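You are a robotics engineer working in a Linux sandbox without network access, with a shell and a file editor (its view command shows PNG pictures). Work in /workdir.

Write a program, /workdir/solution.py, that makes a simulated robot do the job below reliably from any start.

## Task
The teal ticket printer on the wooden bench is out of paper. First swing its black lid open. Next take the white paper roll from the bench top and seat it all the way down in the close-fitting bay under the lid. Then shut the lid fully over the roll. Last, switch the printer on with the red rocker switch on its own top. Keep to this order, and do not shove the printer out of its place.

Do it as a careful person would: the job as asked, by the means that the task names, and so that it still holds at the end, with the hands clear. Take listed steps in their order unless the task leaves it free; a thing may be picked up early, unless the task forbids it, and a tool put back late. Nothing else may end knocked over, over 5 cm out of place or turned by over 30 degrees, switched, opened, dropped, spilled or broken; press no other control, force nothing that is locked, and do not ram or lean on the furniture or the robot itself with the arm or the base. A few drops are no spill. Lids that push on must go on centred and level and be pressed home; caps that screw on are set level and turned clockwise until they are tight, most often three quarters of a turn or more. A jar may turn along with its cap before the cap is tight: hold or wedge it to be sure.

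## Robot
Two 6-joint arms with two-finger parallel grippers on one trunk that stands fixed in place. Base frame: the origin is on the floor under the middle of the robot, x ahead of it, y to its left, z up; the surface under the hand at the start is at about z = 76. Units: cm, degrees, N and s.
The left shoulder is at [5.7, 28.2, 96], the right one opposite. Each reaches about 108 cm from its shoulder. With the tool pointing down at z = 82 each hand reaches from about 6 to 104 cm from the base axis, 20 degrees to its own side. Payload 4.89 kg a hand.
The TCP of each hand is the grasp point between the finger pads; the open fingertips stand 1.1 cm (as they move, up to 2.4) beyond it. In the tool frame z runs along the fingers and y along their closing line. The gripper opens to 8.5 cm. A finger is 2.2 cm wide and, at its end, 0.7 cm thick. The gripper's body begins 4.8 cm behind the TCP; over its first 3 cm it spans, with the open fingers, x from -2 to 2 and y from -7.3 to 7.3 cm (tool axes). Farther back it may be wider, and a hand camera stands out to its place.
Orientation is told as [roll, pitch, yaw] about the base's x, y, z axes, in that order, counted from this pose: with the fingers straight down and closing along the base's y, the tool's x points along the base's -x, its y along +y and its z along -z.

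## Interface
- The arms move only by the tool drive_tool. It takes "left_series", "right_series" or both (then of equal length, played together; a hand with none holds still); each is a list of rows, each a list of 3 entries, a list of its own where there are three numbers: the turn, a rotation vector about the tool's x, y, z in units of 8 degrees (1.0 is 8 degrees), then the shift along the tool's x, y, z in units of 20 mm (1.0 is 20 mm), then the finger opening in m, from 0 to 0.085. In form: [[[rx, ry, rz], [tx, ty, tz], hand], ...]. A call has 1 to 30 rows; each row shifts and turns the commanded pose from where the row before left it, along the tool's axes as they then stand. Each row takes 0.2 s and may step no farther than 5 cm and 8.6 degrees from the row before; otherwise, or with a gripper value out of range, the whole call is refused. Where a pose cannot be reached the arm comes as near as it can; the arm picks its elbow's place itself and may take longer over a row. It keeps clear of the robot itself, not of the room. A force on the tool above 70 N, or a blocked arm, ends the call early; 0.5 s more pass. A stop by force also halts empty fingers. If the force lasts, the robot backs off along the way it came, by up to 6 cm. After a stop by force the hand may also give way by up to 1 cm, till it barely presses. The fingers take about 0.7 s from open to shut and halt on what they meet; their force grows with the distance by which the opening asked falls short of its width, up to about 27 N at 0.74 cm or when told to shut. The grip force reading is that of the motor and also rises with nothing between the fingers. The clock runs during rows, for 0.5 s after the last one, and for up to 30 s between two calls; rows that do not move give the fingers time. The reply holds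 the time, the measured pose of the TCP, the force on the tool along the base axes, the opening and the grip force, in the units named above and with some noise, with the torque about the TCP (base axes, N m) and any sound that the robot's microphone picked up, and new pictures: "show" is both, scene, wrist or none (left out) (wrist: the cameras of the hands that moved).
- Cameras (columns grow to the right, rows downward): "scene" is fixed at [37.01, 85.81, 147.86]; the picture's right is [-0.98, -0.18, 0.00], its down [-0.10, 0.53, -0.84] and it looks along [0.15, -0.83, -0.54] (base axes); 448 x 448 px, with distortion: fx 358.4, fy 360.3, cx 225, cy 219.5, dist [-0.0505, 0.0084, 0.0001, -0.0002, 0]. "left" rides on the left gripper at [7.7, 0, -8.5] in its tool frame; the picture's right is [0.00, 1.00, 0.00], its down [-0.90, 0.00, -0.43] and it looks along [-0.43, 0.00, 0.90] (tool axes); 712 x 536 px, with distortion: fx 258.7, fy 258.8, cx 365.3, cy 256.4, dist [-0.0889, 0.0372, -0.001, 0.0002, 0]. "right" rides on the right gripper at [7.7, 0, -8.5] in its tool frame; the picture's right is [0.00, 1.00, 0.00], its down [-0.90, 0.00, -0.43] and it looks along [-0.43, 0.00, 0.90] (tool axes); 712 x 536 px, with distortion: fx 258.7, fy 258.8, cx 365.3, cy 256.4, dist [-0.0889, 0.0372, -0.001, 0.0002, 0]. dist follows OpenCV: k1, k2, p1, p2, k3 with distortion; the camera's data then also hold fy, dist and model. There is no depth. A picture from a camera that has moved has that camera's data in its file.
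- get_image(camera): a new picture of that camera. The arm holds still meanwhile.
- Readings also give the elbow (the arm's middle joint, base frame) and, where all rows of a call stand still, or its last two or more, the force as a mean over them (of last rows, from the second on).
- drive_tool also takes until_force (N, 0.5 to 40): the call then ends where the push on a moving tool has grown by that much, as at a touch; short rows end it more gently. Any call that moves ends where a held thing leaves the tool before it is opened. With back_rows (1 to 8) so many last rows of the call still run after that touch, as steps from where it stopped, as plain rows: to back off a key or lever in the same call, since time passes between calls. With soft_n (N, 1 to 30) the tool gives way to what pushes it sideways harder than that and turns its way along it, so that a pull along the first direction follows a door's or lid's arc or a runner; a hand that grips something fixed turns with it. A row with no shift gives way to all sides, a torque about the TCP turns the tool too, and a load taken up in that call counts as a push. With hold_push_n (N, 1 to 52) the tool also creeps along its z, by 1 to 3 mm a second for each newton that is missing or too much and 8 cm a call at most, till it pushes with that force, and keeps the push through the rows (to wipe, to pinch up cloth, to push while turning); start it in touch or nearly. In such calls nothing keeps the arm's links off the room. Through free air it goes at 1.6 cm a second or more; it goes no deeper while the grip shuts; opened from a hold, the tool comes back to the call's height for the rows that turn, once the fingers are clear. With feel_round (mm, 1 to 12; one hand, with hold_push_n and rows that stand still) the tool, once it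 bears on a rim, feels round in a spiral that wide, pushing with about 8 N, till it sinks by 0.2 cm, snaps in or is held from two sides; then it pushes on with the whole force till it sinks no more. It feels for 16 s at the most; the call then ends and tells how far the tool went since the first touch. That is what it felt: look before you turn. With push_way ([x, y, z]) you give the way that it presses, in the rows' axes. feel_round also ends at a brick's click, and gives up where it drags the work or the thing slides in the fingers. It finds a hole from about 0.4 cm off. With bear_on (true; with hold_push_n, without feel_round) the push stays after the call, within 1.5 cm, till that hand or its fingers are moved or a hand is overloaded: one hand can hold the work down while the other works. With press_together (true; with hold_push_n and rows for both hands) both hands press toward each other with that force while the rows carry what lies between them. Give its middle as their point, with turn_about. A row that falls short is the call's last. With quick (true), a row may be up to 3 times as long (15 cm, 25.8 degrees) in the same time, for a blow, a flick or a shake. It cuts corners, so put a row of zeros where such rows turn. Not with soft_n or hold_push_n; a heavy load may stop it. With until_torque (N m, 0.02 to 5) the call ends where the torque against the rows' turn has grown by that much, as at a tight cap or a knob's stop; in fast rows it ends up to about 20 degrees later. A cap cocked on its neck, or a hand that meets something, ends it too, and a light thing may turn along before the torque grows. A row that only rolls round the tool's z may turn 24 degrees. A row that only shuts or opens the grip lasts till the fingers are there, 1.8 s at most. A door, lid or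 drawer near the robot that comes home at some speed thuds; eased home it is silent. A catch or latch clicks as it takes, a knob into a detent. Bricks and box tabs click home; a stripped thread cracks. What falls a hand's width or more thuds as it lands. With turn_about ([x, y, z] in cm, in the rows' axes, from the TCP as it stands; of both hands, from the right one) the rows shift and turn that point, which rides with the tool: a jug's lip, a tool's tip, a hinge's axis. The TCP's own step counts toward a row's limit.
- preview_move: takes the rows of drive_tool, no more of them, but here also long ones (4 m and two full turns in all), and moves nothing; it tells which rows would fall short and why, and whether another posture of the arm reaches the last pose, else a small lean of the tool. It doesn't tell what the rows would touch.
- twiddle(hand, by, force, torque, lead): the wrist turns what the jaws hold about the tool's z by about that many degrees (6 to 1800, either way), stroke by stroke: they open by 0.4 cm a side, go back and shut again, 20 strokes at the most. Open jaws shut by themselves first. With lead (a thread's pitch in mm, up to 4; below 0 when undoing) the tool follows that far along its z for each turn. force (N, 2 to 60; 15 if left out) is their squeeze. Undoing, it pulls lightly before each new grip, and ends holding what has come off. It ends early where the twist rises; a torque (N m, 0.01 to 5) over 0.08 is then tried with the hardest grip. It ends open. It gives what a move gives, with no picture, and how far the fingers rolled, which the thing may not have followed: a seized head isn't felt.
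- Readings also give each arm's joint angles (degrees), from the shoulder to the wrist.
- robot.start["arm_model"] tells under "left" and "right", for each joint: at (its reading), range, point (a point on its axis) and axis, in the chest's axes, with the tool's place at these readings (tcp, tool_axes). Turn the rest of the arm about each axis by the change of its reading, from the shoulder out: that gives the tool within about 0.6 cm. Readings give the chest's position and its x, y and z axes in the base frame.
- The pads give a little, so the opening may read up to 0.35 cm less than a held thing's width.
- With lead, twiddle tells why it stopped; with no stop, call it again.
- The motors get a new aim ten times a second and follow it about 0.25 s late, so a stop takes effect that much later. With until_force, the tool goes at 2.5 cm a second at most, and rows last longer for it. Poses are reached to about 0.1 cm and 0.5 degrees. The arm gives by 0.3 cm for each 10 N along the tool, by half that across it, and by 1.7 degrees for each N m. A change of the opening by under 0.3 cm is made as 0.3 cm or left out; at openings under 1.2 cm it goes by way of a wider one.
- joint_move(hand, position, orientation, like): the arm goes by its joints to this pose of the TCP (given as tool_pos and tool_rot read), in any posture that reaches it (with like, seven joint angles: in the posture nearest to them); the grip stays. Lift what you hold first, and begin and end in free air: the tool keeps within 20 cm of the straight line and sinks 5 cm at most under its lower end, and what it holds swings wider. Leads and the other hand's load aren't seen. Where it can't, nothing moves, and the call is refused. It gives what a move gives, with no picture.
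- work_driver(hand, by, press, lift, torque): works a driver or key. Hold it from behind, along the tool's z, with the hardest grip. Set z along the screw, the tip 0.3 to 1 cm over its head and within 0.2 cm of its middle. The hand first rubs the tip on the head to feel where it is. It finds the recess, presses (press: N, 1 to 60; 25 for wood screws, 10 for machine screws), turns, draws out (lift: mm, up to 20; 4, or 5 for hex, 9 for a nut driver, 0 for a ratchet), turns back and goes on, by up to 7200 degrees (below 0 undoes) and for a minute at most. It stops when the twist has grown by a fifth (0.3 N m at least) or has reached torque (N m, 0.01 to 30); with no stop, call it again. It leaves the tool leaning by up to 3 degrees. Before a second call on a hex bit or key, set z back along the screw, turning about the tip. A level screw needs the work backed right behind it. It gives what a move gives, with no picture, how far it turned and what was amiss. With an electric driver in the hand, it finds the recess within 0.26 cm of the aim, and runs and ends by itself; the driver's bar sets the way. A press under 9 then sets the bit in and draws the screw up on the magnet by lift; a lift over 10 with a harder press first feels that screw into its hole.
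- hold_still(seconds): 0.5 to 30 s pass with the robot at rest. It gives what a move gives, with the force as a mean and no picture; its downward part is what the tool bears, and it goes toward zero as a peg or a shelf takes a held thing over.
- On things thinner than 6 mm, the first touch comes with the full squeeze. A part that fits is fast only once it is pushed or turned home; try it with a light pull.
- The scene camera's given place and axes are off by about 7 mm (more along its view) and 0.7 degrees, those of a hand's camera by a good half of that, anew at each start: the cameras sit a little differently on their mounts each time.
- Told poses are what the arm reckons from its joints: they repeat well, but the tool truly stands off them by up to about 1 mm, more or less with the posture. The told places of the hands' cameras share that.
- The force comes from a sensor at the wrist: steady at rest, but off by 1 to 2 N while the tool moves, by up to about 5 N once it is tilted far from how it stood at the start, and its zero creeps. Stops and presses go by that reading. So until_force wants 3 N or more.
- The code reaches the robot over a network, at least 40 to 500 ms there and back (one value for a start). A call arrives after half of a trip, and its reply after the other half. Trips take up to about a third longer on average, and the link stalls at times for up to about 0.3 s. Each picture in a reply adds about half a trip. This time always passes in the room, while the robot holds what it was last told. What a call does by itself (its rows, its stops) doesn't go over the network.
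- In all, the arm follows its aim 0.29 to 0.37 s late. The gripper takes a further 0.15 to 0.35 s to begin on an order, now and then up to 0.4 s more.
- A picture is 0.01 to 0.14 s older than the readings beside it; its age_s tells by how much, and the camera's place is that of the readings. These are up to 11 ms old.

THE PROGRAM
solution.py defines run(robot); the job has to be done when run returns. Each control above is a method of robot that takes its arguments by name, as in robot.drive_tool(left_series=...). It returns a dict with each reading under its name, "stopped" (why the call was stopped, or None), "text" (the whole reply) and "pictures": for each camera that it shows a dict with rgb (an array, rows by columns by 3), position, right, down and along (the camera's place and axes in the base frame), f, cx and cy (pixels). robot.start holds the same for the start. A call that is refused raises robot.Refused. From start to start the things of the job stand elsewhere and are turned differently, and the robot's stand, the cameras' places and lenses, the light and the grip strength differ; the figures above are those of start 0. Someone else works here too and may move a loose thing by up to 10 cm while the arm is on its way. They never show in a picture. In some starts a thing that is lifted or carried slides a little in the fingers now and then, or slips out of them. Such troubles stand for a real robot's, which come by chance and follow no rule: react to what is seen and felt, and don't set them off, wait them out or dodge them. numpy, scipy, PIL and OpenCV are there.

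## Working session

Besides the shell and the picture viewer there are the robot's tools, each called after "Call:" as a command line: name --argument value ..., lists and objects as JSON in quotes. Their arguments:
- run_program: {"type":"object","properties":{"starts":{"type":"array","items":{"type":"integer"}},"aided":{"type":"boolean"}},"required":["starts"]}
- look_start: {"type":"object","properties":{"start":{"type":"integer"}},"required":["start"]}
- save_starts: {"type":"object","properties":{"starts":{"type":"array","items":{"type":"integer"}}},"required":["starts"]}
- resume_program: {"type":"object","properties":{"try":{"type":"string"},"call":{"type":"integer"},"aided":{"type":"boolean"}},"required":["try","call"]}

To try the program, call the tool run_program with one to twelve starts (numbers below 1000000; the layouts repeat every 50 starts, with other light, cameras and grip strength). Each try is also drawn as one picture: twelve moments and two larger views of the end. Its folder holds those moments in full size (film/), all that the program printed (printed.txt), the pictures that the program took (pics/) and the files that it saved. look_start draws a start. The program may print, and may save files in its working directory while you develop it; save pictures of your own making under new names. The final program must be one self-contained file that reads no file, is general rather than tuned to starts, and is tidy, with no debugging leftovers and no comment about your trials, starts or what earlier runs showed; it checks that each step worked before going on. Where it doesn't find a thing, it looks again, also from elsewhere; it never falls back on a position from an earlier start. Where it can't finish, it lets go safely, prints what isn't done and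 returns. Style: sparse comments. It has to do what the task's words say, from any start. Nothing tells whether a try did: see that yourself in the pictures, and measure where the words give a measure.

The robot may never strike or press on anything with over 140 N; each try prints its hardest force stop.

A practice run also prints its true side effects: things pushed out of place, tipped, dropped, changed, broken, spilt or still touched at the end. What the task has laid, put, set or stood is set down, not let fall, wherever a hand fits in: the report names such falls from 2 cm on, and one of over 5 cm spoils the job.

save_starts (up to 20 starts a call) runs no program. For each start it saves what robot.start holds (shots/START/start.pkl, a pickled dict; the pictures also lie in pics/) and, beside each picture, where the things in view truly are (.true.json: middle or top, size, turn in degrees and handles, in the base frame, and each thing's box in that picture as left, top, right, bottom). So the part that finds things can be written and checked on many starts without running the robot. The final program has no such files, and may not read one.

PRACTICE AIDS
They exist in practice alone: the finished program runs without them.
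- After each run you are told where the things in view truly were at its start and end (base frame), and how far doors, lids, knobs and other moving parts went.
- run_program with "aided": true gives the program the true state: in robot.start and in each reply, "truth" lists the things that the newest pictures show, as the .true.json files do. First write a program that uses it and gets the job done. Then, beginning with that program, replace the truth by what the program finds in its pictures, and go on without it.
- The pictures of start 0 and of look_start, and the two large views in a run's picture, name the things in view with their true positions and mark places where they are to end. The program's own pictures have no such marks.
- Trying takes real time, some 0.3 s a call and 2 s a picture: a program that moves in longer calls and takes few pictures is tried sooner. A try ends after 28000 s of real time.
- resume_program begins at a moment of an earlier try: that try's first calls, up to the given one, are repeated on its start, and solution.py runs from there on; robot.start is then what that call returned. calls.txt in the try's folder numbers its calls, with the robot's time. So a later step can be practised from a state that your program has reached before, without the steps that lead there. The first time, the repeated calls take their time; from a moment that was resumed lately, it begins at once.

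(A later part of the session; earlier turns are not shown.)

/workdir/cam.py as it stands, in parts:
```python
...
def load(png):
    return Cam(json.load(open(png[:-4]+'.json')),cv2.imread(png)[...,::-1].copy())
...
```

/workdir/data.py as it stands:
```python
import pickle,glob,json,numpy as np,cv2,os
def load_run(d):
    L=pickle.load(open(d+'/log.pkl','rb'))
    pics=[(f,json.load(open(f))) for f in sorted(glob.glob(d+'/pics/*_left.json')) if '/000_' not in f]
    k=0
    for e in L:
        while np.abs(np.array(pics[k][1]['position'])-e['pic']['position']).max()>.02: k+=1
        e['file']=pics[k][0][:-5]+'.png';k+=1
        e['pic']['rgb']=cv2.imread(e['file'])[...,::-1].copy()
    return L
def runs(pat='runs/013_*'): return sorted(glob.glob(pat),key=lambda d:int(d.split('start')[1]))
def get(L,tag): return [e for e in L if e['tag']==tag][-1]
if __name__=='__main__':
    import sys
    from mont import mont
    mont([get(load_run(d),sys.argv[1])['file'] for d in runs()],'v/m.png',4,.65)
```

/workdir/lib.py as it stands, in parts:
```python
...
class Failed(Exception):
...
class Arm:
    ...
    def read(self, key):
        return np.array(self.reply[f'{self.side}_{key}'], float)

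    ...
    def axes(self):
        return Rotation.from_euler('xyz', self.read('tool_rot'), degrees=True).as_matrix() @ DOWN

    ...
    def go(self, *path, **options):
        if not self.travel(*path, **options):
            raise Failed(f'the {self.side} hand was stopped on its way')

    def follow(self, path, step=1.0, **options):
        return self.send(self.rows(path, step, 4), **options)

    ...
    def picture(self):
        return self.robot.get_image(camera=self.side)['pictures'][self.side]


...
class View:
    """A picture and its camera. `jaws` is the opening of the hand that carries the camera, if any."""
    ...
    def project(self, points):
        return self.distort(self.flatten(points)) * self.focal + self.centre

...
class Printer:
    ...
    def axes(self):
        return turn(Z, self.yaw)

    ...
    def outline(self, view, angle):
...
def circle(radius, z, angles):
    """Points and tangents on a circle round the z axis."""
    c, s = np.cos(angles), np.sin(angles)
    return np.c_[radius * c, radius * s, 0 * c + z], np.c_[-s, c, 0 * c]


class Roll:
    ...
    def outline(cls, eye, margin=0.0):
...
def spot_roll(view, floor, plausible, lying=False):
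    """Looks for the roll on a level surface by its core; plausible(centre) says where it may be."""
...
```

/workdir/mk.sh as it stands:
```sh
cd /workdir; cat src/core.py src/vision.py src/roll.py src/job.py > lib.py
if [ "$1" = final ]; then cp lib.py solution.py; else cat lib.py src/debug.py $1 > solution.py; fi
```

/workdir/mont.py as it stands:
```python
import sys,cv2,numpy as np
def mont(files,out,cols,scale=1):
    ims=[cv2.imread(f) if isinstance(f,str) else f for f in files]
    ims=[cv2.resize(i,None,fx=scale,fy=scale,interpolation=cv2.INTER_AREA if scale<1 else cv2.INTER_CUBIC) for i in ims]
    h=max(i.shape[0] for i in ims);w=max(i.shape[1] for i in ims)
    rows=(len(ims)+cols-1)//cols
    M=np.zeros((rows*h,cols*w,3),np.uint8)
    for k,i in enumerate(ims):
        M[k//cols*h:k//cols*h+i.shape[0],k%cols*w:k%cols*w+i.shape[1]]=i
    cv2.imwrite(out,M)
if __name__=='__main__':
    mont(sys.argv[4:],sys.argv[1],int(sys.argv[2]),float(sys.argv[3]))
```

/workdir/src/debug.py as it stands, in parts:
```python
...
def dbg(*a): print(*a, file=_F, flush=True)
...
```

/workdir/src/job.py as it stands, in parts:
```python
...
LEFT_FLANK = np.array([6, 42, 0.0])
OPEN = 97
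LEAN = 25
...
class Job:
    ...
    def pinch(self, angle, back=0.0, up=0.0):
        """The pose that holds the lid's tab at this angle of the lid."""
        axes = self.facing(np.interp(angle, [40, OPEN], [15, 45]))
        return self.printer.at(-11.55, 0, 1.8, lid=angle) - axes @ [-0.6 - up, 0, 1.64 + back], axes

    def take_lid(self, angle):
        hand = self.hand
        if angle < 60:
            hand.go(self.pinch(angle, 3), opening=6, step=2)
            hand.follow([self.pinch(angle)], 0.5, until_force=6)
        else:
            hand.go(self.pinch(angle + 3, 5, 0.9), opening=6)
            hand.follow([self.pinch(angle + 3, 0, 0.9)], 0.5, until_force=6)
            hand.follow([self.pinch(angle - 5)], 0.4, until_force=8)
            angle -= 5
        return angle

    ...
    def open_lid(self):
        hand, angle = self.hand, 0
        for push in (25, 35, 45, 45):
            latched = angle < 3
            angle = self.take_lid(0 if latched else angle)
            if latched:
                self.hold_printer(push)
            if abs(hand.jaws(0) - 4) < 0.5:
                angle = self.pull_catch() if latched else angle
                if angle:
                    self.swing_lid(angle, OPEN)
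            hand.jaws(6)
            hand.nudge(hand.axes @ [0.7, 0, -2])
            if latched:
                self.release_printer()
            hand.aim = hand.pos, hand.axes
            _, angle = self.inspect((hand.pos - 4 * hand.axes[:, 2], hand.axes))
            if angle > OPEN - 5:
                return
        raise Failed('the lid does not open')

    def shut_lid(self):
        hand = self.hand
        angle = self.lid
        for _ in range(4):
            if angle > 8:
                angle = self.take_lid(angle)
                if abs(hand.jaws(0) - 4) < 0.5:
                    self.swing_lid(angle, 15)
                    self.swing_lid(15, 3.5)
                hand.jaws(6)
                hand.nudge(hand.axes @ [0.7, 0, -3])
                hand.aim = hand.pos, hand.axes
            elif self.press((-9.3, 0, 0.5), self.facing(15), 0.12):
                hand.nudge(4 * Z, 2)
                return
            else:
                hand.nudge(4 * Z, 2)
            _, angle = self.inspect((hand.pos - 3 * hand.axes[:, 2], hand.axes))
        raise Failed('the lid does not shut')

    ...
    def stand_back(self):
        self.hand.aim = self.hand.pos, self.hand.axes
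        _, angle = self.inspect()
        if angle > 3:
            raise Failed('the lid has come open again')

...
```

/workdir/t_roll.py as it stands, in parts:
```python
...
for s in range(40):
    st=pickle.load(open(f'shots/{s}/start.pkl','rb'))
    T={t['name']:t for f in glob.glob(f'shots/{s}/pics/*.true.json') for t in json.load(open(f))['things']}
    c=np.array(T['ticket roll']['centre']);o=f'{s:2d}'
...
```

View /workdir/v/m.png

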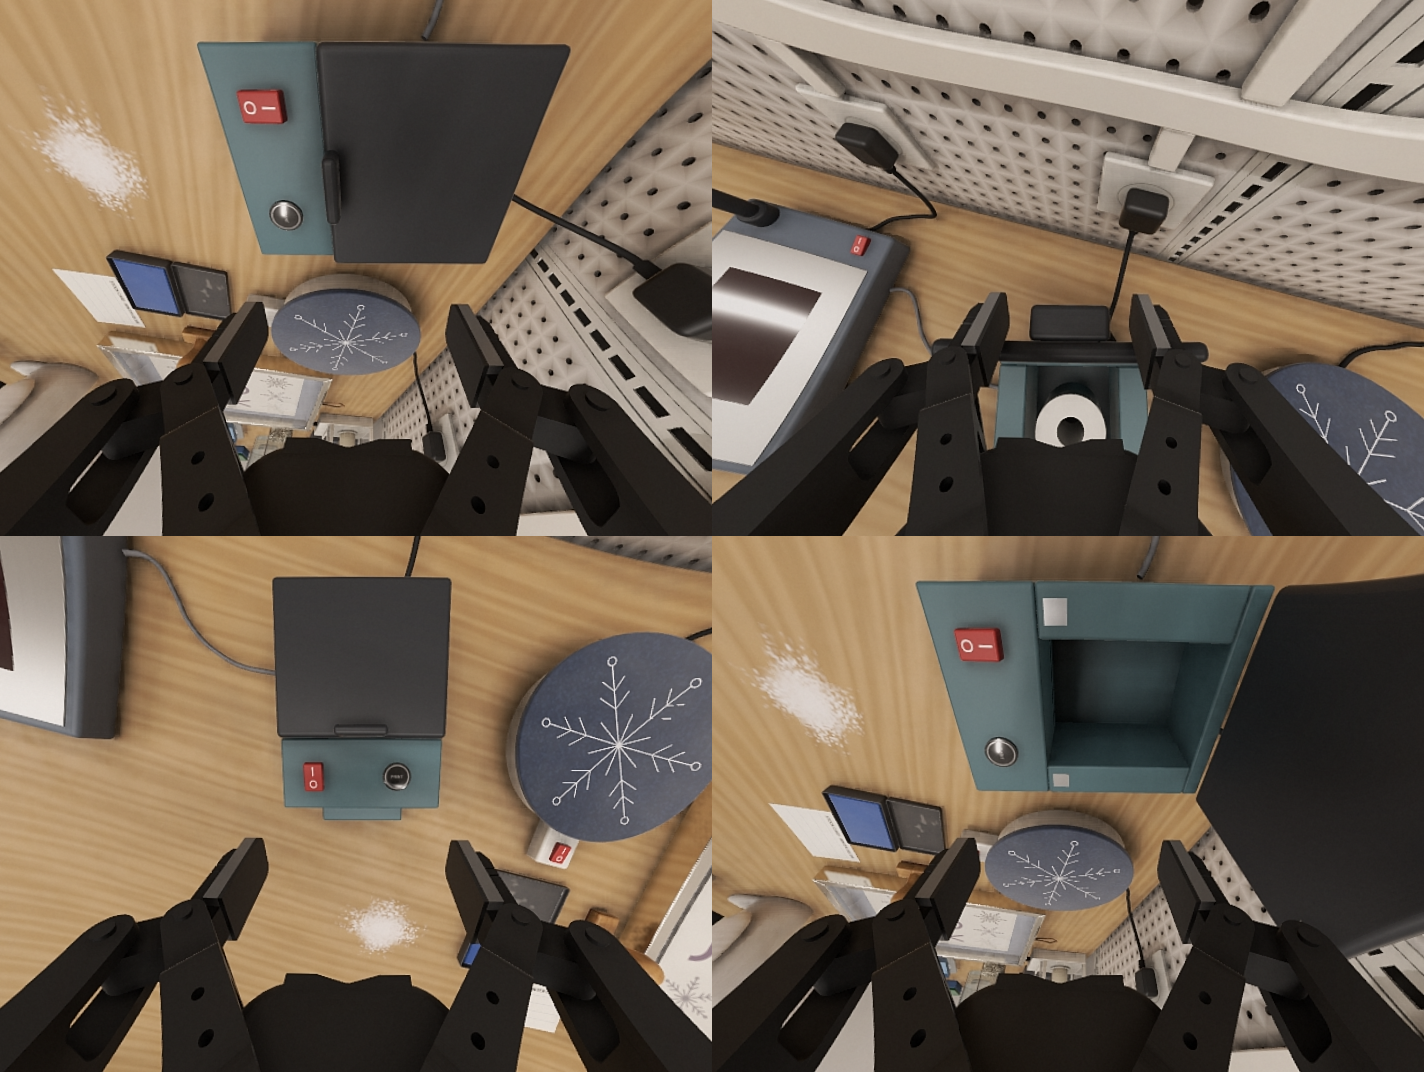

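```bash
cd /workdir && python - <<'E'
s=open('src/job.py').read()
s=s.replace("OPEN = 97","OPEN = 99").replace("latched = angle < 3","latched = angle < 20").replace("if angle > 8:","if angle > 20:").replace("if angle > OPEN - 5:","if angle > OPEN - 7:")
s=s.replace("""        if angle > 3:
            raise Failed('the lid has come open again')""","""        if angle > 20:
            raise Failed('the lid has come open again')""")
s=s.replace("hand.go(self.pinch(angle + 3, 5, 0.9), opening=6)\n            hand.follow([self.pinch(angle + 3, 0, 0.9)]","hand.go(self.pinch(min(angle + 3, 101), 5, 0.9), opening=6)\n            hand.follow([self.pinch(min(angle + 3, 101), 0, 0.9)]")
open('src/job.py','w').write(s)
E
sh mk.sh
cat > summ.py <<'E'
import sys,glob,re
for d in sorted(glob.glob(f'runs/{sys.argv[1]}_*'),key=lambda d:int(d.split('start')[1])):
    t=open(d+'/dbg.txt').read()
    g=lambda p:','.join(re.findall(p,t))
    print(d[9:],'pop',g(r'= pull_catch (\d+)'),'ang',g(r'= inspect \(view, (\d+)'),'roll',g(r'= spot_roll \(([\d.]+)'),'pick',g(r'= pick_roll (.)'),'slide',g(r'= held_roll .*, (\S+)\)'),'carry',g(r'= carry_roll (.)'),'touch',g(r'= touch (\S+)'),'F',g(r'press<.* (\d+) TOUCH'),'|',g(r"heard: (?!click')([^']*)"),g(r'(stopped.{60})'),'TB' if 'Traceback' in t else '')
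E
```

```text
(no output)
```

Call:
run_program --starts '[55,57,58,60,62,64,66,67,68,71,72,76]' --aided true

```text
start 55: the program ran to its end; ended at 196 s after 121 calls; force stops 0; side effects: none; picture: runs/015_start55/film.png
truly, at the start (base frame, cm): printer lid middle [88.8, 9.6, 85.4], turned to -0.0 degrees (shut 0.0, open 100.0); ticket roll middle [31.5, -12.8, 79.4], turned -114.0 degrees; printer switch middle [79.0, 11.1, 85.0], turned to 9.0 degrees (shut 9.0, open -9.0); rubber stamp middle [67.0, -29.5, 79.9], turned 0.0 degrees; ink pad middle [65.0, -18.0, 76.8], turned -90.0 degrees; stock card middle [52.5, -25.0, 76.0], turned -87.0 degrees; turntable switch middle [76.9, -18.0, 78.8], turned to 9.0 degrees (shut 9.0, open -9.0); print key middle [80.9, 4.3, 84.9], slid to -0.0 (shut 0.0, open 0.2); turntable plate middle [90.0, -18.0, 80.0], turned to -0.0 degrees (shut 0.0, open 360.0)
truly, at the end (base frame, cm): printer lid middle [88.9, 9.7, 85.4], turned to -0.0 degrees (shut 0.0, open 100.0); ticket roll middle [88.4, 9.5, 80.6], turned -123.0 degrees; printer switch middle [79.2, 11.2, 85.0], turned to -9.0 degrees (shut 9.0, open -9.0); print key middle [81.0, 4.4, 84.9], slid to -0.0 (shut 0.0, open 0.2); ticket printer middle [84.8, 8.6, 80.4], turned -75.0 degrees; ticket printer plug middle [108.8, 8.5, 90.0], turned -90.0 degrees; ticket printer cord middle [102.5, 8.1, 80.8]; data cable middle [90.4, 27.4, 76.5]; turntable switch middle [76.9, -18.0, 78.8], turned to 9.0 degrees (shut 9.0, open -9.0); turntable plate middle [90.0, -18.0, 80.0], turned to -0.0 degrees (shut 0.0, open 360.0); display turntable middle [87.5, -18.0, 77.7], turned -90.0 degrees; ink pad middle [65.0, -18.0,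 76.8], turned -90.0 degrees; price checker plug middle [108.8, 36.0, 90.0], turned -90.0 degrees; price checker switch middle [99.2, 40.5, 80.7], turned to 9.0 degrees (shut 9.0, open -9.0)
truly, parts that move: printer lid turns from 0 (shut) to 100 (open) degrees: -0 at the start, -0 to 100 on the way, -0 at the end; printer switch turns from 9 (shut) to -9 (open) degrees: 9 at the start, -9 to 9 on the way, -9 at the end; turntable switch turns from 9 (shut) to -9 (open) degrees: 9 at the start, 9 to 9 on the way, 9 at the end; print key slides from 0 (shut) to 2 (open) mm: -0 at the start, -0 to -0 on the way, -0 at the end; turntable plate turns from 0 (shut) to 360 (open) degrees: -0 at the start, -0 to -0 on the way, -0 at the end; price checker switch turns from 9 (shut) to -9 (open) degrees: 9 at the start, 9 to 9 on the way, 9 at the end
The roll is seated, the lid shut and the printer on.

start 57: the program ran to its end; ended at 193 s after 119 calls; force stops 0; side effects: none; picture: runs/015_start57/film.png
truly, at the start (base frame, cm): printer lid middle [88.8, 19.6, 85.4], turned to -0.0 degrees (shut 0.0, open 100.0); ticket roll middle [38.1, -28.5, 79.4], turned 51.0 degrees; printer switch middle [79.0, 21.1, 85.0], turned to 9.0 degrees (shut 9.0, open -9.0); print key middle [80.9, 14.4, 84.9], slid to -0.0 (shut 0.0, open 0.2)
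truly, at the end (base frame, cm): printer lid middle [88.8, 19.6, 85.4], turned to -0.0 degrees (shut 0.0, open 100.0); ticket roll middle [88.0, 19.4, 80.6], turned 42.0 degrees; printer switch middle [79.1, 21.1, 85.0], turned to -9.0 degrees (shut 9.0, open -9.0); print key middle [80.9, 14.4, 84.9], slid to -0.0 (shut 0.0, open 0.2); ticket printer middle [84.6, 18.5, 80.4], turned -75.0 degrees; ticket printer plug middle [108.8, 18.5, 90.0], turned -90.0 degrees; ticket printer cord middle [102.4, 18.0, 80.9]; data cable middle [90.4, 37.3, 76.5]; turntable switch middle [76.9, -8.0, 78.8], turned to 9.0 degrees (shut 9.0, open -9.0); turntable plate middle [90.0, -8.0, 80.0], turned to -0.0 degrees (shut 0.0, open 360.0); display turntable middle [87.5, -8.0, 77.7], turned -90.0 degrees; ink pad middle [65.0, -8.0, 76.8], turned -90.0 degrees; price checker plug middle [108.8, 46.0, 90.0], turned -90.0 degrees; price checker switch middle [99.2, 50.5, 80.7], turned to 9.0 degrees (shut 9.0, open -9.0)
truly, parts that move: printer lid turns from 0 (shut) to 100 (open) degrees: -0 at the start, -0 to 98.6 on the way, -0 at the end; printer switch turns from 9 (shut) to -9 (open) degrees: 9 at the start, -9 to 9 on the way, -9 at the end; print key slides from 0 (shut) to 2 (open) mm: -0 at the start, -0 to -0 on the way, -0 at the end; turntable switch turns from 9 (shut) to -9 (open) degrees: 9 at the start, 9 to 9 on the way, 9 at the end; turntable plate turns from 0 (shut) to 360 (open) degrees: -0 at the start, -0 to -0 on the way, -0 at the end; price checker switch turns from 9 (shut) to -9 (open) degrees: 9 at the start, 9 to 9 on the way, 9 at the end
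The roll is seated, the lid shut and the printer on.

start 58: the program ran to its end; ended at 227 s after 122 calls; force stops 0; side effects: none; picture: runs/015_start58/film.png
truly, at the start (base frame, cm): printer lid middle [88.8, 14.6, 85.4], turned to -0.0 degrees (shut 0.0, open 100.0); ticket roll middle [28.4, -15.9, 79.4], turned 76.0 degrees; printer switch middle [79.0, 16.1, 85.0], turned to 9.0 degrees (shut 9.0, open -9.0); stock card middle [52.5, -20.0, 76.0], turned -87.0 degrees; rubber stamp middle [67.0, -24.5, 79.9], turned 0.0 degrees; ink pad middle [65.0, -13.0, 76.8], turned -90.0 degrees; print key middle [80.9, 9.3, 84.9], slid to -0.0 (shut 0.0, open 0.2)
truly, at the end (base frame, cm): printer lid middle [89.0, 14.7, 85.4], turned to -0.0 degrees (shut 0.0, open 100.0); ticket roll middle [88.3, 14.4, 80.6], turned 70.0 degrees; printer switch middle [79.2, 16.2, 85.0], turned to -9.0 degrees (shut 9.0, open -9.0); print key middle [81.1, 9.4, 84.9], slid to -0.0 (shut 0.0, open 0.2); ticket printer middle [84.8, 13.6, 80.4], turned -74.0 degrees; ticket printer plug middle [108.8, 13.5, 90.0], turned -90.0 degrees; ticket printer cord middle [102.6, 13.1, 80.8]; data cable middle [90.4, 32.3, 76.5]; turntable switch middle [76.9, -13.0, 78.8], turned to 9.0 degrees (shut 9.0, open -9.0); turntable plate middle [90.0, -13.0, 80.0], turned to -0.0 degrees (shut 0.0, open 360.0); display turntable middle [87.5, -13.0, 77.7], turned -90.0 degrees; ink pad middle [65.0, -13.0, 76.8], turned -90.0 degrees; price checker plug middle [108.8, 41.0, 90.0], turned -90.0 degrees; price checker switch middle [99.2, 45.5, 80.7], turned to 9.0 degrees (shut 9.0, open -9.0)
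truly, parts that move: printer lid turns from 0 (shut) to 100 (open) degrees: -0 at the start, -0 to 99.2 on the way, -0 at the end; printer switch turns from 9 (shut) to -9 (open) degrees: 9 at the start, -9 to 9 on the way, -9 at the end; print key slides from 0 (shut) to 2 (open) mm: -0 at the start, -0 to -0 on the way, -0 at the end; turntable switch turns from 9 (shut) to -9 (open) degrees: 9 at the start, 9 to 9 on the way, 9 at the end; turntable plate turns from 0 (shut) to 360 (open) degrees: -0 at the start, -0 to -0 on the way, -0 at the end; price checker switch turns from 9 (shut) to -9 (open) degrees: 9 at the start, 9 to 9 on the way, 9 at the end
The roll is seated, the lid shut and the printer on.

start 60: the program ran to its end; ended at 184 s after 122 calls; force stops 0; side effects: none; picture: runs/015_start60/film.png
truly, at the start (base frame, cm): printer lid middle [88.8, 19.6, 85.4], turned to -0.0 degrees (shut 0.0, open 100.0); ticket roll middle [40.2, -15.5, 79.4], turned -59.0 degrees; printer switch middle [79.0, 21.1, 85.0], turned to 9.0 degrees (shut 9.0, open -9.0); stock card middle [52.5, -15.0, 76.0], turned -87.0 degrees; ink pad middle [65.0, -8.0, 76.8], turned -90.0 degrees; rubber stamp middle [67.0, -19.5, 79.9], turned 0.0 degrees
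truly, at the end (base frame, cm): printer lid middle [88.7, 19.6, 85.4], turned to -0.0 degrees (shut 0.0, open 100.0); ticket roll middle [88.0, 19.4, 80.6], turned -74.0 degrees; printer switch middle [79.0, 21.1, 85.0], turned to -9.0 degrees (shut 9.0, open -9.0); print key middle [80.8, 14.3, 84.9], slid to -0.0 (shut 0.0, open 0.2); ticket printer middle [84.6, 18.4, 80.4], turned -75.0 degrees; ticket printer plug middle [108.8, 18.5, 90.0], turned -90.0 degrees; ticket printer cord middle [102.4, 18.0, 80.9]; data cable middle [90.4, 37.3, 76.5]; turntable switch middle [76.9, -8.0, 78.8], turned to 9.0 degrees (shut 9.0, open -9.0); turntable plate middle [90.0, -8.0, 80.0], turned to -0.0 degrees (shut 0.0, open 360.0); display turntable middle [87.5, -8.0, 77.7], turned -90.0 degrees; ink pad middle [65.0, -8.0, 76.8], turned -90.0 degrees; price checker plug middle [108.8, 46.0, 90.0], turned -90.0 degrees; price checker switch middle [99.2, 50.5, 80.7], turned to 9.0 degrees (shut 9.0, open -9.0)
truly, parts that move: printer lid turns from 0 (shut) to 100 (open) degrees: -0 at the start, -0 to 100 on the way, -0 at the end; printer switch turns from 9 (shut) to -9 (open) degrees: 9 at the start, -9 to 9 on the way, -9 at the end; print key slides from 0 (shut) to 2 (open) mm: -0 at the start, -0 to -0 on the way, -0 at the end; turntable switch turns from 9 (shut) to -9 (open) degrees: 9 at the start, 9 to 9 on the way, 9 at the end; turntable plate turns from 0 (shut) to 360 (open) degrees: -0 at the start, -0 to -0 on the way, -0 at the end; price checker switch turns from 9 (shut) to -9 (open) degrees: 9 at the start, 9 to 9 on the way, 9 at the end
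The roll is seated, the lid shut and the printer on.

start 62: the program ran to its end; ended at 178 s after 120 calls; force stops 0; side effects: none; picture: runs/015_start62/film.png
truly, at the start (base frame, cm): printer lid middle [88.8, 14.6, 85.4], turned to -0.0 degrees (shut 0.0, open 100.0); ticket roll middle [27.4, -5.8, 79.4], turned -116.0 degrees; printer switch middle [79.0, 16.1, 85.0], turned to 9.0 degrees (shut 9.0, open -9.0); stock card middle [52.5, -20.0, 76.0], turned -87.0 degrees; rubber stamp middle [67.0, -24.5, 79.9], turned 0.0 degrees; ink pad middle [65.0, -13.0, 76.8], turned -90.0 degrees; turntable switch middle [76.9, -13.0, 78.8], turned to 9.0 degrees (shut 9.0, open -9.0)
truly, at the end (base frame, cm): printer lid middle [88.8, 14.7, 85.4], turned to -0.0 degrees (shut 0.0, open 100.0); ticket roll middle [88.1, 14.5, 80.6], turned -119.0 degrees; printer switch middle [79.1, 16.1, 85.0], turned to -9.0 degrees (shut 9.0, open -9.0); print key middle [80.9, 9.4, 84.9], slid to -0.0 (shut 0.0, open 0.2); ticket printer middle [84.7, 13.5, 80.4], turned -74.0 degrees; ticket printer plug middle [108.8, 13.5, 90.0], turned -90.0 degrees; ticket printer cord middle [102.5, 13.1, 80.8]; data cable middle [90.4, 32.3, 76.5]; turntable switch middle [76.9, -13.0, 78.8], turned to 9.0 degrees (shut 9.0, open -9.0); turntable plate middle [90.0, -13.0, 80.0], turned to -0.0 degrees (shut 0.0, open 360.0); display turntable middle [87.5, -13.0, 77.7], turned -90.0 degrees; ink pad middle [65.0, -13.0, 76.8], turned -90.0 degrees; price checker plug middle [108.8, 41.0, 90.0], turned -90.0 degrees; price checker switch middle [99.2, 45.5, 80.7], turned to 9.0 degrees (shut 9.0, open -9.0)
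truly, parts that move: printer lid turns from 0 (shut) to 100 (open) degrees: -0 at the start, -0 to 98.5 on the way, -0 at the end; printer switch turns from 9 (shut) to -9 (open) degrees: 9 at the start, -9 to 9 on the way, -9 at the end; turntable switch turns from 9 (shut) to -9 (open) degrees: 9 at the start, 9 to 9 on the way, 9 at the end; print key slides from 0 (shut) to 2 (open) mm: -0 at the start, -0 to -0 on the way, -0 at the end; turntable plate turns from 0 (shut) to 360 (open) degrees: -0 at the start, -0 to -0 on the way, -0 at the end; price checker switch turns from 9 (shut) to -9 (open) degrees: 9 at the start, 9 to 9 on the way, 9 at the end; left cupboard door turns from 0 (shut) to 100 (open) degrees: 0 at the start, 0 to 0 on the way, 0 at the end
The roll is seated, the lid shut and the printer on.

start 64: the program ran to its end; ended at 194 s after 121 calls; force stops 0; side effects: none; picture: runs/015_start64/film.png
truly, at the start (base frame, cm): printer lid middle [88.8, 14.6, 85.4], turned to -0.0 degrees (shut 0.0, open 100.0); ticket roll middle [37.1, -15.0, 79.4], turned 60.0 degrees; printer roll bay top [88.4, 14.5, 77.2], turned -75.0 degrees; printer switch middle [79.0, 16.1, 85.0], turned to 9.0 degrees (shut 9.0, open -9.0); stock card middle [52.5, -20.0, 76.0], turned -87.0 degrees; rubber stamp middle [67.0, -24.5, 79.9], turned 0.0 degrees; ink pad middle [65.0, -13.0, 76.8], turned -90.0 degrees; turntable switch middle [76.9, -13.0, 78.8], turned to 9.0 degrees (shut 9.0, open -9.0)
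truly, at the end (base frame, cm): printer lid middle [88.8, 14.8, 85.4], turned to -0.0 degrees (shut 0.0, open 100.0); ticket roll middle [88.1, 14.7, 80.6], turned 44.0 degrees; printer switch middle [79.1, 16.1, 85.0], turned to -9.0 degrees (shut 9.0, open -9.0); print key middle [81.0, 9.4, 84.9], slid to -0.0 (shut 0.0, open 0.2); ticket printer middle [84.7, 13.6, 80.4], turned -74.0 degrees; ticket printer plug middle [108.8, 13.5, 90.0], turned -90.0 degrees; ticket printer cord middle [102.5, 13.2, 80.8]; data cable middle [90.3, 32.4, 76.5]; turntable switch middle [76.9, -13.0, 78.8], turned to 9.0 degrees (shut 9.0, open -9.0); turntable plate middle [90.0, -13.0, 80.0], turned to -0.0 degrees (shut 0.0, open 360.0); display turntable middle [87.5, -13.0, 77.7], turned -90.0 degrees; ink pad middle [65.0, -13.0, 76.8], turned -90.0 degrees; price checker plug middle [108.8, 41.0, 90.0], turned -90.0 degrees; price checker switch middle [99.2, 45.5, 80.7], turned to 9.0 degrees (shut 9.0, open -9.0)
truly, parts that move: printer lid turns from 0 (shut) to 100 (open) degrees: -0 at the start, -0 to 100 on the way, -0 at the end; printer switch turns from 9 (shut) to -9 (open) degrees: 9 at the start, -9 to 9 on the way, -9 at the end; turntable switch turns from 9 (shut) to -9 (open) degrees: 9 at the start, 9 to 9 on the way, 9 at the end; print key slides from 0 (shut) to 2 (open) mm: -0 at the start, -0 to -0 on the way, -0 at the end; turntable plate turns from 0 (shut) to 360 (open) degrees: -0 at the start, -0 to -0 on the way, -0 at the end; price checker switch turns from 9 (shut) to -9 (open) degrees: 9 at the start, 9 to 9 on the way, 9 at the end
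The roll is seated, the lid shut and the printer on.

start 66: the program ran to its end; ended at 236 s after 133 calls; force stops 0; side effects: none; picture: runs/015_start66/film.png
truly, at the start (base frame, cm): printer lid middle [93.8, 14.6, 85.4], turned to -0.0 degrees (shut 0.0, open 100.0); ticket roll middle [42.9, -18.0, 79.4], turned -166.0 degrees; printer switch middle [84.0, 16.1, 85.0], turned to 9.0 degrees (shut 9.0, open -9.0); rubber stamp middle [72.0, -24.5, 79.9], turned 0.0 degrees; stock card middle [57.5, -20.0, 76.0], turned -87.0 degrees; ink pad middle [70.0, -13.0, 76.8], turned -90.0 degrees; turntable switch middle [81.9, -13.0, 78.8], turned to 9.0 degrees (shut 9.0, open -9.0); small glitter penguin middle [39.1, -50.0, 88.6], turned -90.0 degrees
truly, at the end (base frame, cm): printer lid middle [93.8, 14.6, 85.4], turned to -0.0 degrees (shut 0.0, open 100.0); ticket roll middle [93.1, 14.5, 80.6], turned 177.0 degrees; printer switch middle [84.1, 16.1, 85.0], turned to -9.0 degrees (shut 9.0, open -9.0); print key middle [85.9, 9.4, 84.9], slid to -0.0 (shut 0.0, open 0.2); ticket printer middle [89.7, 13.5, 80.4], turned -75.0 degrees; ticket printer plug middle [113.8, 13.5, 90.0], turned -90.0 degrees; ticket printer cord middle [107.5, 13.0, 80.8]; data cable middle [95.4, 32.3, 76.5]; turntable switch middle [81.9, -13.0, 78.8], turned to 9.0 degrees (shut 9.0, open -9.0); turntable plate middle [95.0, -13.0, 80.0], turned to -0.0 degrees (shut 0.0, open 360.0); display turntable middle [92.5, -13.0, 77.7], turned -90.0 degrees; ink pad middle [70.0, -13.0, 76.8], turned -90.0 degrees; price checker plug middle [113.8, 41.0, 90.0], turned -90.0 degrees; price checker switch middle [104.2, 45.5, 80.7], turned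 to 9.0 degrees (shut 9.0, open -9.0)
truly, parts that move: printer lid turns from 0 (shut) to 100 (open) degrees: -0 at the start, -0 to 100 on the way, -0 at the end; printer switch turns from 9 (shut) to -9 (open) degrees: 9 at the start, -9 to 9 on the way, -9 at the end; turntable switch turns from 9 (shut) to -9 (open) degrees: 9 at the start, 9 to 9 on the way, 9 at the end; print key slides from 0 (shut) to 2 (open) mm: -0 at the start, -0 to -0 on the way, -0 at the end; turntable plate turns from 0 (shut) to 360 (open) degrees: -0 at the start, -0 to -0 on the way, -0 at the end; price checker switch turns from 9 (shut) to -9 (open) degrees: 9 at the start, 9 to 9 on the way, 9 at the end
The roll is seated, the lid shut and the printer on.

start 67: the program ran to its end; ended at 205 s after 121 calls; force stops 0; side effects: none; picture: runs/015_start67/film.png
truly, at the start (base frame, cm): printer lid middle [88.8, 19.6, 85.4], turned to -0.0 degrees (shut 0.0, open 100.0); ticket roll middle [29.0, -1.9, 79.4], turned -165.0 degrees; printer switch middle [79.0, 21.1, 85.0], turned to 9.0 degrees (shut 9.0, open -9.0); stock card middle [52.5, -15.0, 76.0], turned -87.0 degrees; ink pad middle [65.0, -8.0, 76.8], turned -90.0 degrees; rubber stamp middle [67.0, -19.5, 79.9], turned 0.0 degrees
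truly, at the end (base frame, cm): printer lid middle [88.9, 19.8, 85.4], turned to -0.0 degrees (shut 0.0, open 100.0); ticket roll middle [88.1, 19.5, 80.6], turned -176.0 degrees; printer switch middle [79.1, 21.2, 85.0], turned to -9.0 degrees (shut 9.0, open -9.0); print key middle [81.0, 14.4, 84.9], slid to -0.0 (shut 0.0, open 0.2); ticket printer middle [84.7, 18.6, 80.4], turned -74.0 degrees; ticket printer plug middle [108.8, 18.5, 90.0], turned -90.0 degrees; ticket printer cord middle [102.5, 18.2, 80.8]; data cable middle [90.3, 37.4, 76.5]; turntable switch middle [76.9, -8.0, 78.8], turned to 9.0 degrees (shut 9.0, open -9.0); turntable plate middle [90.0, -8.0, 80.0], turned to -0.0 degrees (shut 0.0, open 360.0); display turntable middle [87.5, -8.0, 77.7], turned -90.0 degrees; ink pad middle [65.0, -8.0, 76.8], turned -90.0 degrees; price checker plug middle [108.8, 46.0, 90.0], turned -90.0 degrees; price checker switch middle [99.2, 50.5, 80.7], turned to 9.0 degrees (shut 9.0, open -9.0)
truly, parts that move: printer lid turns from 0 (shut) to 100 (open) degrees: -0 at the start, -0 to 98.7 on the way, -0 at the end; printer switch turns from 9 (shut) to -9 (open) degrees: 9 at the start, -9 to 9 on the way, -9 at the end; print key slides from 0 (shut) to 2 (open) mm: -0 at the start, -0 to -0 on the way, -0 at the end; turntable switch turns from 9 (shut) to -9 (open) degrees: 9 at the start, 9 to 9 on the way, 9 at the end; turntable plate turns from 0 (shut) to 360 (open) degrees: -0 at the start, -0 to -0 on the way, -0 at the end; price checker switch turns from 9 (shut) to -9 (open) degrees: 9 at the start, 9 to 9 on the way, 9 at the end; left cupboard door turns from 0 (shut) to 100 (open) degrees: 0 at the start, 0 to 0 on the way, 0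 at the end
The roll is seated, the lid shut and the printer on.

start 68: the program ran to its end; ended at 203 s after 135 calls; force stops 0; side effects: none; picture: runs/015_start68/film.png
truly, at the start (base frame, cm): printer lid middle [93.8, 19.6, 85.4], turned to -0.0 degrees (shut 0.0, open 100.0); ticket roll middle [39.9, -18.6, 79.4], turned 4.0 degrees; printer switch middle [84.0, 21.1, 85.0], turned to 9.0 degrees (shut 9.0, open -9.0); rubber stamp middle [72.0, -19.5, 79.9], turned 0.0 degrees; stock card middle [57.5, -15.0, 76.0], turned -87.0 degrees; ink pad middle [70.0, -8.0, 76.8], turned -90.0 degrees; small glitter penguin middle [39.1, -45.0, 88.6], turned -90.0 degrees; turntable switch middle [81.9, -8.0, 78.8], turned to 9.0 degrees (shut 9.0, open -9.0); framed joy sign middle [78.6, -42.0, 77.5], turned -90.0 degrees
truly, at the end (base frame, cm): printer lid middle [93.9, 19.6, 85.4], turned to -0.0 degrees (shut 0.0, open 100.0); ticket roll middle [93.1, 19.5, 80.6], turned -11.0 degrees; printer switch middle [84.1, 21.1, 85.0], turned to -9.0 degrees (shut 9.0, open -9.0); print key middle [86.0, 14.4, 84.9], slid to -0.0 (shut 0.0, open 0.2); ticket printer middle [89.7, 18.5, 80.4], turned -75.0 degrees; ticket printer plug middle [113.8, 18.5, 90.0], turned -90.0 degrees; ticket printer cord middle [107.5, 18.0, 80.8]; data cable middle [95.4, 37.3, 76.5]; turntable switch middle [81.9, -8.0, 78.8], turned to 9.0 degrees (shut 9.0, open -9.0); turntable plate middle [95.0, -8.0, 80.0], turned to -0.0 degrees (shut 0.0, open 360.0); display turntable middle [92.5, -8.0, 77.7], turned -90.0 degrees; ink pad middle [70.0, -8.0, 76.8], turned -90.0 degrees; price checker plug middle [113.8, 46.0, 90.0], turned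 -90.0 degrees; price checker switch middle [104.2, 50.5, 80.7], turned to 9.0 degrees (shut 9.0, open -9.0)
truly, parts that move: printer lid turns from 0 (shut) to 100 (open) degrees: -0 at the start, -0 to 100 on the way, -0 at the end; printer switch turns from 9 (shut) to -9 (open) degrees: 9 at the start, -9 to 9 on the way, -9 at the end; turntable switch turns from 9 (shut) to -9 (open) degrees: 9 at the start, 9 to 9 on the way, 9 at the end; print key slides from 0 (shut) to 2 (open) mm: -0 at the start, -0 to -0 on the way, -0 at the end; turntable plate turns from 0 (shut) to 360 (open) degrees: -0 at the start, -0 to -0 on the way, -0 at the end; price checker switch turns from 9 (shut) to -9 (open) degrees: 9 at the start, 9 to 9 on the way, 9 at the end
The roll is seated, the lid shut and the printer on.

start 71: the program ran to its end; ended at 191 s after 127 calls; force stops 0; side effects: none; picture: runs/015_start71/film.png
truly, at the start (base frame, cm): printer lid middle [88.8, 14.6, 85.4], turned to -0.0 degrees (shut 0.0, open 100.0); ticket roll middle [29.9, -18.6, 79.4], turned 119.0 degrees; printer switch middle [79.0, 16.1, 85.0], turned to 9.0 degrees (shut 9.0, open -9.0); stock card middle [52.5, -20.0, 76.0], turned -87.0 degrees; rubber stamp middle [67.0, -24.5, 79.9], turned 0.0 degrees; ink pad middle [65.0, -13.0, 76.8], turned -90.0 degrees; turntable switch middle [76.9, -13.0, 78.8], turned to 9.0 degrees (shut 9.0, open -9.0); small glitter penguin middle [34.1, -50.0, 88.6], turned -90.0 degrees; print key middle [80.9, 9.3, 84.9], slid to -0.0 (shut 0.0, open 0.2)
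truly, at the end (base frame, cm): printer lid middle [89.0, 14.7, 85.4], turned to -0.0 degrees (shut 0.0, open 100.0); ticket roll middle [88.3, 14.3, 80.6], turned 113.0 degrees; printer switch middle [79.2, 16.2, 85.0], turned to -9.0 degrees (shut 9.0, open -9.0); print key middle [81.1, 9.4, 84.9], slid to -0.0 (shut 0.0, open 0.2); ticket printer middle [84.8, 13.5, 80.4], turned -75.0 degrees; ticket printer plug middle [108.8, 13.5, 90.0], turned -90.0 degrees; ticket printer cord middle [102.5, 13.0, 80.8]; data cable middle [90.5, 32.3, 76.5]; turntable switch middle [76.9, -13.0, 78.8], turned to 9.0 degrees (shut 9.0, open -9.0); turntable plate middle [90.0, -13.0, 80.0], turned to -0.0 degrees (shut 0.0, open 360.0); display turntable middle [87.5, -13.0, 77.7], turned -90.0 degrees; ink pad middle [65.0, -13.0, 76.8], turned -90.0 degrees; price checker plug middle [108.8, 41.0, 90.0], turned -90.0 degrees; price checker switch middle [99.2, 45.5, 80.7], turned to 9.0 degrees (shut 9.0, open -9.0)
truly, parts that move: printer lid turns from 0 (shut) to 100 (open) degrees: -0 at the start, -0 to 100 on the way, -0 at the end; printer switch turns from 9 (shut) to -9 (open) degrees: 9 at the start, -9 to 9 on the way, -9 at the end; turntable switch turns from 9 (shut) to -9 (open) degrees: 9 at the start, 9 to 9 on the way, 9 at the end; print key slides from 0 (shut) to 2 (open) mm: -0 at the start, -0 to -0 on the way, -0 at the end; turntable plate turns from 0 (shut) to 360 (open) degrees: -0 at the start, -0 to -0 on the way, -0 at the end; price checker switch turns from 9 (shut) to -9 (open) degrees: 9 at the start, 9 to 9 on the way, 9 at the end
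The roll is seated, the lid shut and the printer on.

start 72: the program ran to its end; ended at 163 s after 119 calls; force stops 0; side effects: none; picture: runs/015_start72/film.png
truly, at the start (base frame, cm): printer lid middle [88.8, 14.6, 85.4], turned to -0.0 degrees (shut 0.0, open 100.0); ticket roll middle [27.9, -7.9, 79.4], turned -174.0 degrees; printer switch middle [79.0, 16.1, 85.0], turned to 9.0 degrees (shut 9.0, open -9.0); stock card middle [52.5, -20.0, 76.0], turned -87.0 degrees; rubber stamp middle [67.0, -24.5, 79.9], turned 0.0 degrees; ink pad middle [65.0, -13.0, 76.8], turned -90.0 degrees; turntable switch middle [76.9, -13.0, 78.8], turned to 9.0 degrees (shut 9.0, open -9.0); price checker middle [88.5, 54.8, 99.5], turned -90.0 degrees
truly, at the end (base frame, cm): printer lid middle [88.9, 14.6, 85.4], turned to -0.0 degrees (shut 0.0, open 100.0); ticket roll middle [88.1, 14.4, 80.6], turned 178.0 degrees; printer switch middle [79.1, 16.1, 85.0], turned to -9.0 degrees (shut 9.0, open -9.0); print key middle [80.9, 9.4, 84.9], slid to -0.0 (shut 0.0, open 0.2); ticket printer middle [84.7, 13.5, 80.4], turned -75.0 degrees; ticket printer plug middle [108.8, 13.5, 90.0], turned -90.0 degrees; ticket printer cord middle [102.5, 13.0, 80.8]; data cable middle [90.5, 32.3, 76.5]; turntable switch middle [76.9, -13.0, 78.8], turned to 9.0 degrees (shut 9.0, open -9.0); turntable plate middle [90.0, -13.0, 80.0], turned to -0.0 degrees (shut 0.0, open 360.0); display turntable middle [87.5, -13.0, 77.7], turned -90.0 degrees; ink pad middle [65.0, -13.0, 76.8], turned -90.0 degrees; price checker plug middle [108.8, 41.0, 90.0], turned -90.0 degrees; price checker switch middle [99.2, 45.5, 80.7], turned to 9.0 degrees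 (shut 9.0, open -9.0)
truly, parts that move: printer lid turns from 0 (shut) to 100 (open) degrees: -0 at the start, -0 to 99 on the way, -0 at the end; printer switch turns from 9 (shut) to -9 (open) degrees: 9 at the start, -9 to 9 on the way, -9 at the end; turntable switch turns from 9 (shut) to -9 (open) degrees: 9 at the start, 9 to 9 on the way, 9 at the end; print key slides from 0 (shut) to 2 (open) mm: -0 at the start, -0 to -0 on the way, -0 at the end; turntable plate turns from 0 (shut) to 360 (open) degrees: -0 at the start, -0 to -0 on the way, -0 at the end; price checker switch turns from 9 (shut) to -9 (open) degrees: 9 at the start, 9 to 9 on the way, 9 at the end; left cupboard door turns from 0 (shut) to 100 (open) degrees: 0 at the start, 0 to 0 on the way, 0 at the end
The roll is seated, the lid shut and the printer on.

start 76: the program ran to its end; ended at 181 s after 121 calls; force stops 0; side effects: none; picture: runs/015_start76/film.png
truly, at the start (base frame, cm): printer lid middle [93.8, 9.6, 85.4], turned to -0.0 degrees (shut 0.0, open 100.0); ticket roll middle [43.4, -7.9, 79.4], turned -28.0 degrees; printer switch middle [84.0, 11.1, 85.0], turned to 9.0 degrees (shut 9.0, open -9.0); stock card middle [57.5, -25.0, 76.0], turned -87.0 degrees
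truly, at the end (base frame, cm): printer lid middle [93.8, 9.7, 85.4], turned to -0.0 degrees (shut 0.0, open 100.0); ticket roll middle [93.1, 9.3, 80.6], turned -48.0 degrees; printer switch middle [84.1, 11.1, 85.0], turned to -9.0 degrees (shut 9.0, open -9.0); print key middle [86.0, 4.4, 84.9], slid to -0.0 (shut 0.0, open 0.2); ticket printer middle [89.7, 8.5, 80.4], turned -74.0 degrees; ticket printer plug middle [113.8, 8.5, 90.0], turned -90.0 degrees; ticket printer cord middle [107.5, 8.1, 80.8]; data cable middle [95.4, 27.3, 76.5]; turntable switch middle [81.9, -18.0, 78.8], turned to 9.0 degrees (shut 9.0, open -9.0); turntable plate middle [95.0, -18.0, 80.0], turned to -0.0 degrees (shut 0.0, open 360.0); display turntable middle [92.5, -18.0, 77.7], turned -90.0 degrees; ink pad middle [70.0, -18.0, 76.8], turned -90.0 degrees; price checker plug middle [113.8, 36.0, 90.0], turned -90.0 degrees; price checker switch middle [104.2, 40.5, 80.7], turned to 9.0 degrees (shut 9.0, open -9.0)
truly, parts that move: printer lid turns from 0 (shut) to 100 (open) degrees: -0 at the start, -0 to 98.8 on the way, -0 at the end; printer switch turns from 9 (shut) to -9 (open) degrees: 9 at the start, -9 to 9 on the way, -9 at the end; print key slides from 0 (shut) to 2 (open) mm: -0 at the start, -0 to -0 on the way, -0 at the end; turntable switch turns from 9 (shut) to -9 (open) degrees: 9 at the start, 9 to 9 on the way, 9 at the end; turntable plate turns from 0 (shut) to 360 (open) degrees: -0 at the start, -0 to -0 on the way, -0 at the end; price checker switch turns from 9 (shut) to -9 (open) degrees: 9 at the start, 9 to 9 on the way, 9 at the end
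The roll is seated, the lid shut and the printer on.
```

```bash
cd /workdir && python summ.py 015; for s in 66 68; do grep -h 'PIC.*pick_roll\|spot_roll' runs/015_start$s/dbg.txt | sed "s/'printer lid': ([^)]*)//;s/'printer switch.*//" | cut -c1-130; echo; done
```

```text
start55 pop 5 ang 98,98,99,8,2 roll 0.92,1.00,1.00,0.96,0.98 pick T slide -0.02,-0.04 carry T touch 0.28,0.40,0.01,0.03,0.16,-0.10 F 6,9,12,6 |   
start57 pop 3 ang 98,98,98,8,1 roll 0.91,1.00,1.00,0.83,0.98 pick T slide 0.32,0.34 carry T touch 0.21,0.40,0.00,-0.00,0.13,-0.13 F 6,9,12,6 |   
start58 pop 5 ang 97,98,98,8,1 roll 0.98,1.00,1.00,0.95,0.91 pick T slide -0.00,-0.04 carry T touch 0.28,0.42,0.00,-0.00,0.16,-0.13 F 6,9,12,6,9 |   
start60 pop 4 ang 98,98,99,8,1 roll 0.88,0.97,0.98,0.83,0.98 pick T slide -0.04,-0.05 carry T touch 0.17,0.41,0.01,0.04,0.13,-0.09 F 6,9,12,16,6,9 |   
start62 pop 4 ang 98,98,98,8,1 roll 0.86,0.99,1.00,0.95,0.94 pick T slide 0.88,1.17 carry T touch 0.30,0.39,-0.02,0.02,0.12,-0.12 F 6,9,6,9 |   
start64 pop 4 ang 96,96,99,9,0 roll 0.99,1.00,0.98,0.94,0.92 pick T slide 0.06,0.04 carry T touch 0.29,0.42,0.01,0.01,0.13,-0.11 F 6,9,12,16,6 |   
start66 pop 3 ang 98,98,99,9,1 roll 0,0,0,0.96,1.00,0.96,0.87,0.97 pick T slide -0.02,-0.01 carry T touch 0.18,0.39,-0.01,0.02,0.12,-0.08 F 6,9,12,6,9,12 |   
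start67 pop 5 ang 97,97,97,2,2 roll 0.95,0.99,0.99,0.90,0.97 pick T slide -0.06,-0.08 carry T touch 0.30,0.42,0.01,0.01,0.15,-0.09 F 6,9,12,6 |   
start68 pop 5 ang 98,98,99,8,2 roll 0,0,0,0.98,1.00,1.00,0.90,0.92 pick T slide -0.06,-0.10 carry T touch 0.16,0.38,0.00,-0.00,0.14,-0.12 F 6,9,12,16,6,9 |   
start71 pop 4 ang 98,98,99,8,1 roll 0.85,0.99,1.00,0.97,1.00 pick T slide -0.00,-0.01 carry T touch 0.08,0.42,0.01,-0.01,0.11,-0.09 F 6,9,12,16,6,9,12 |   
start72 pop 4 ang 97,97,100,8,2 roll 0.93,1.00,1.00,0.94,0.93 pick T slide -0.04,-0.02 carry T touch 0.32,0.39,0.00,0.02,0.14,-0.09 F 6,9,6 |   
start76 pop 4 ang 98,98,98,9,2 roll 0.95,0.99,0.96,0.91,0.95 pick T slide -0.09,-0.04 carry T touch 0.47,0.42,0.03,-0.00,0.14,-0.09 F 6,9,12,6,9 |   
= spot_roll (0, None) 
= spot_roll (0, None) 
= spot_roll (0, None) 
= spot_roll (0.96, Roll[ 42.79 -18.12  79.38][-0.  0.  1.]) 
PIC 8 pick_roll<load_roll {, 'ticket roll': ([42.9, -18.0, 79.4], 0), 
= spot_roll (1.00, Roll[ 42.84 -18.01  79.4 ][-0.  0.  1.]) 
PIC 9 pick_roll<load_roll {, 'ticket roll': ([42.9, -18.0, 79.4], 0), 
= spot_roll (0.96, Roll[ 42.8  -17.98  79.46][-0.  0.  1.]) 
PIC 10 pick_roll<load_roll {, 'ticket roll': ([42.9, -18.0, 79.4], 0), 
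= spot_roll (0.87, Roll[ 42.82 -17.94  79.54][ 0. -0.  1.]) 
= spot_roll (0.97, Roll[92.96 14.41 80.6 ][-0.  0.  1.]) 

= spot_roll (0, None) 
= spot_roll (0, None) 
= spot_roll (0, None) 
= spot_roll (0.98, Roll[ 40.07 -18.55  79.34][-0.  0.  1.]) 
PIC 8 pick_roll<load_roll {, 'ticket roll': ([39.9, -18.6, 79.4], 0), 
= spot_roll (1.00, Roll[ 39.95 -18.56  79.34][-0.  0.  1.]) 
PIC 9 pick_roll<load_roll {, 'ticket roll': ([39.9, -18.6, 79.4], 0), 
= spot_roll (1.00, Roll[ 39.88 -18.6   79.42][-0.  0.  1.]) 
PIC 10 pick_roll<load_roll {, 'ticket roll': ([39.9, -18.6, 79.4], 0), 
= spot_roll (0.90, Roll[ 39.83 -18.59  79.52][-0.  0.  1.]) 
= spot_roll (0.92, Roll[93.02 19.48 80.55][-0. -0.  1.]) 
```

```bash
cd /workdir && cat > t_ly.py <<'E'
from lib import *
from data import *
import pickle,json,glob,time
from mont import mont
ims=[]
def test(v,c,name):
    r,ro=spot_roll(v,76,lambda p:5<p[0]<115 and abs(p[1])<80 and np.linalg.norm(p[:2]-c[:2])>9,True)
    if r>.35:
        im=np.uint8(v.rgb[...,::-1]).copy()
        for q in v.project(ro.centre+ro.outline((v.eye-ro.centre)@ro.axes)[0]@ro.axes.T): cv2.circle(im,tuple(int(x) for x in q),1,(0,255,0),-1)
        x,y=(v.project(ro.centre)+60).astype(int);im=np.pad(im,((60,60),(60,60),(0,0)))[y-60:y+60,x-60:x+60].copy()
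        cv2.putText(im,f'{name} {r:.2f}',(2,12),0,.4,(0,0,255));ims.append(im)
for s in range(40):
    st=pickle.load(open(f'shots/{s}/start.pkl','rb'))
    T={t['name']:t for f in glob.glob(f'shots/{s}/pics/*.true.json') for t in json.load(open(f))['things']}
    for k,p in st['pictures'].items(): test(View(p,None if k=='scene' else 8.5),np.array(T['ticket roll']['centre']),f'{s}{k[0]}')
for d in runs('runs/015_*'):
    L=load_run(d);c=np.array([e['truth']['ticket roll']['centre'] for e in L if 'ticket roll' in e['truth']][0])
    for i,e in enumerate(L):
        if e['tag'].startswith(('measure','views','inspect<open')): test(View(e['pic'],e['width']),c,f'{d[14:]}#{i}')
print(len(ims))
if ims: mont(ims[:24],'v/m.png',8,1.4)
E
python t_ly.py
```

```text
91
```

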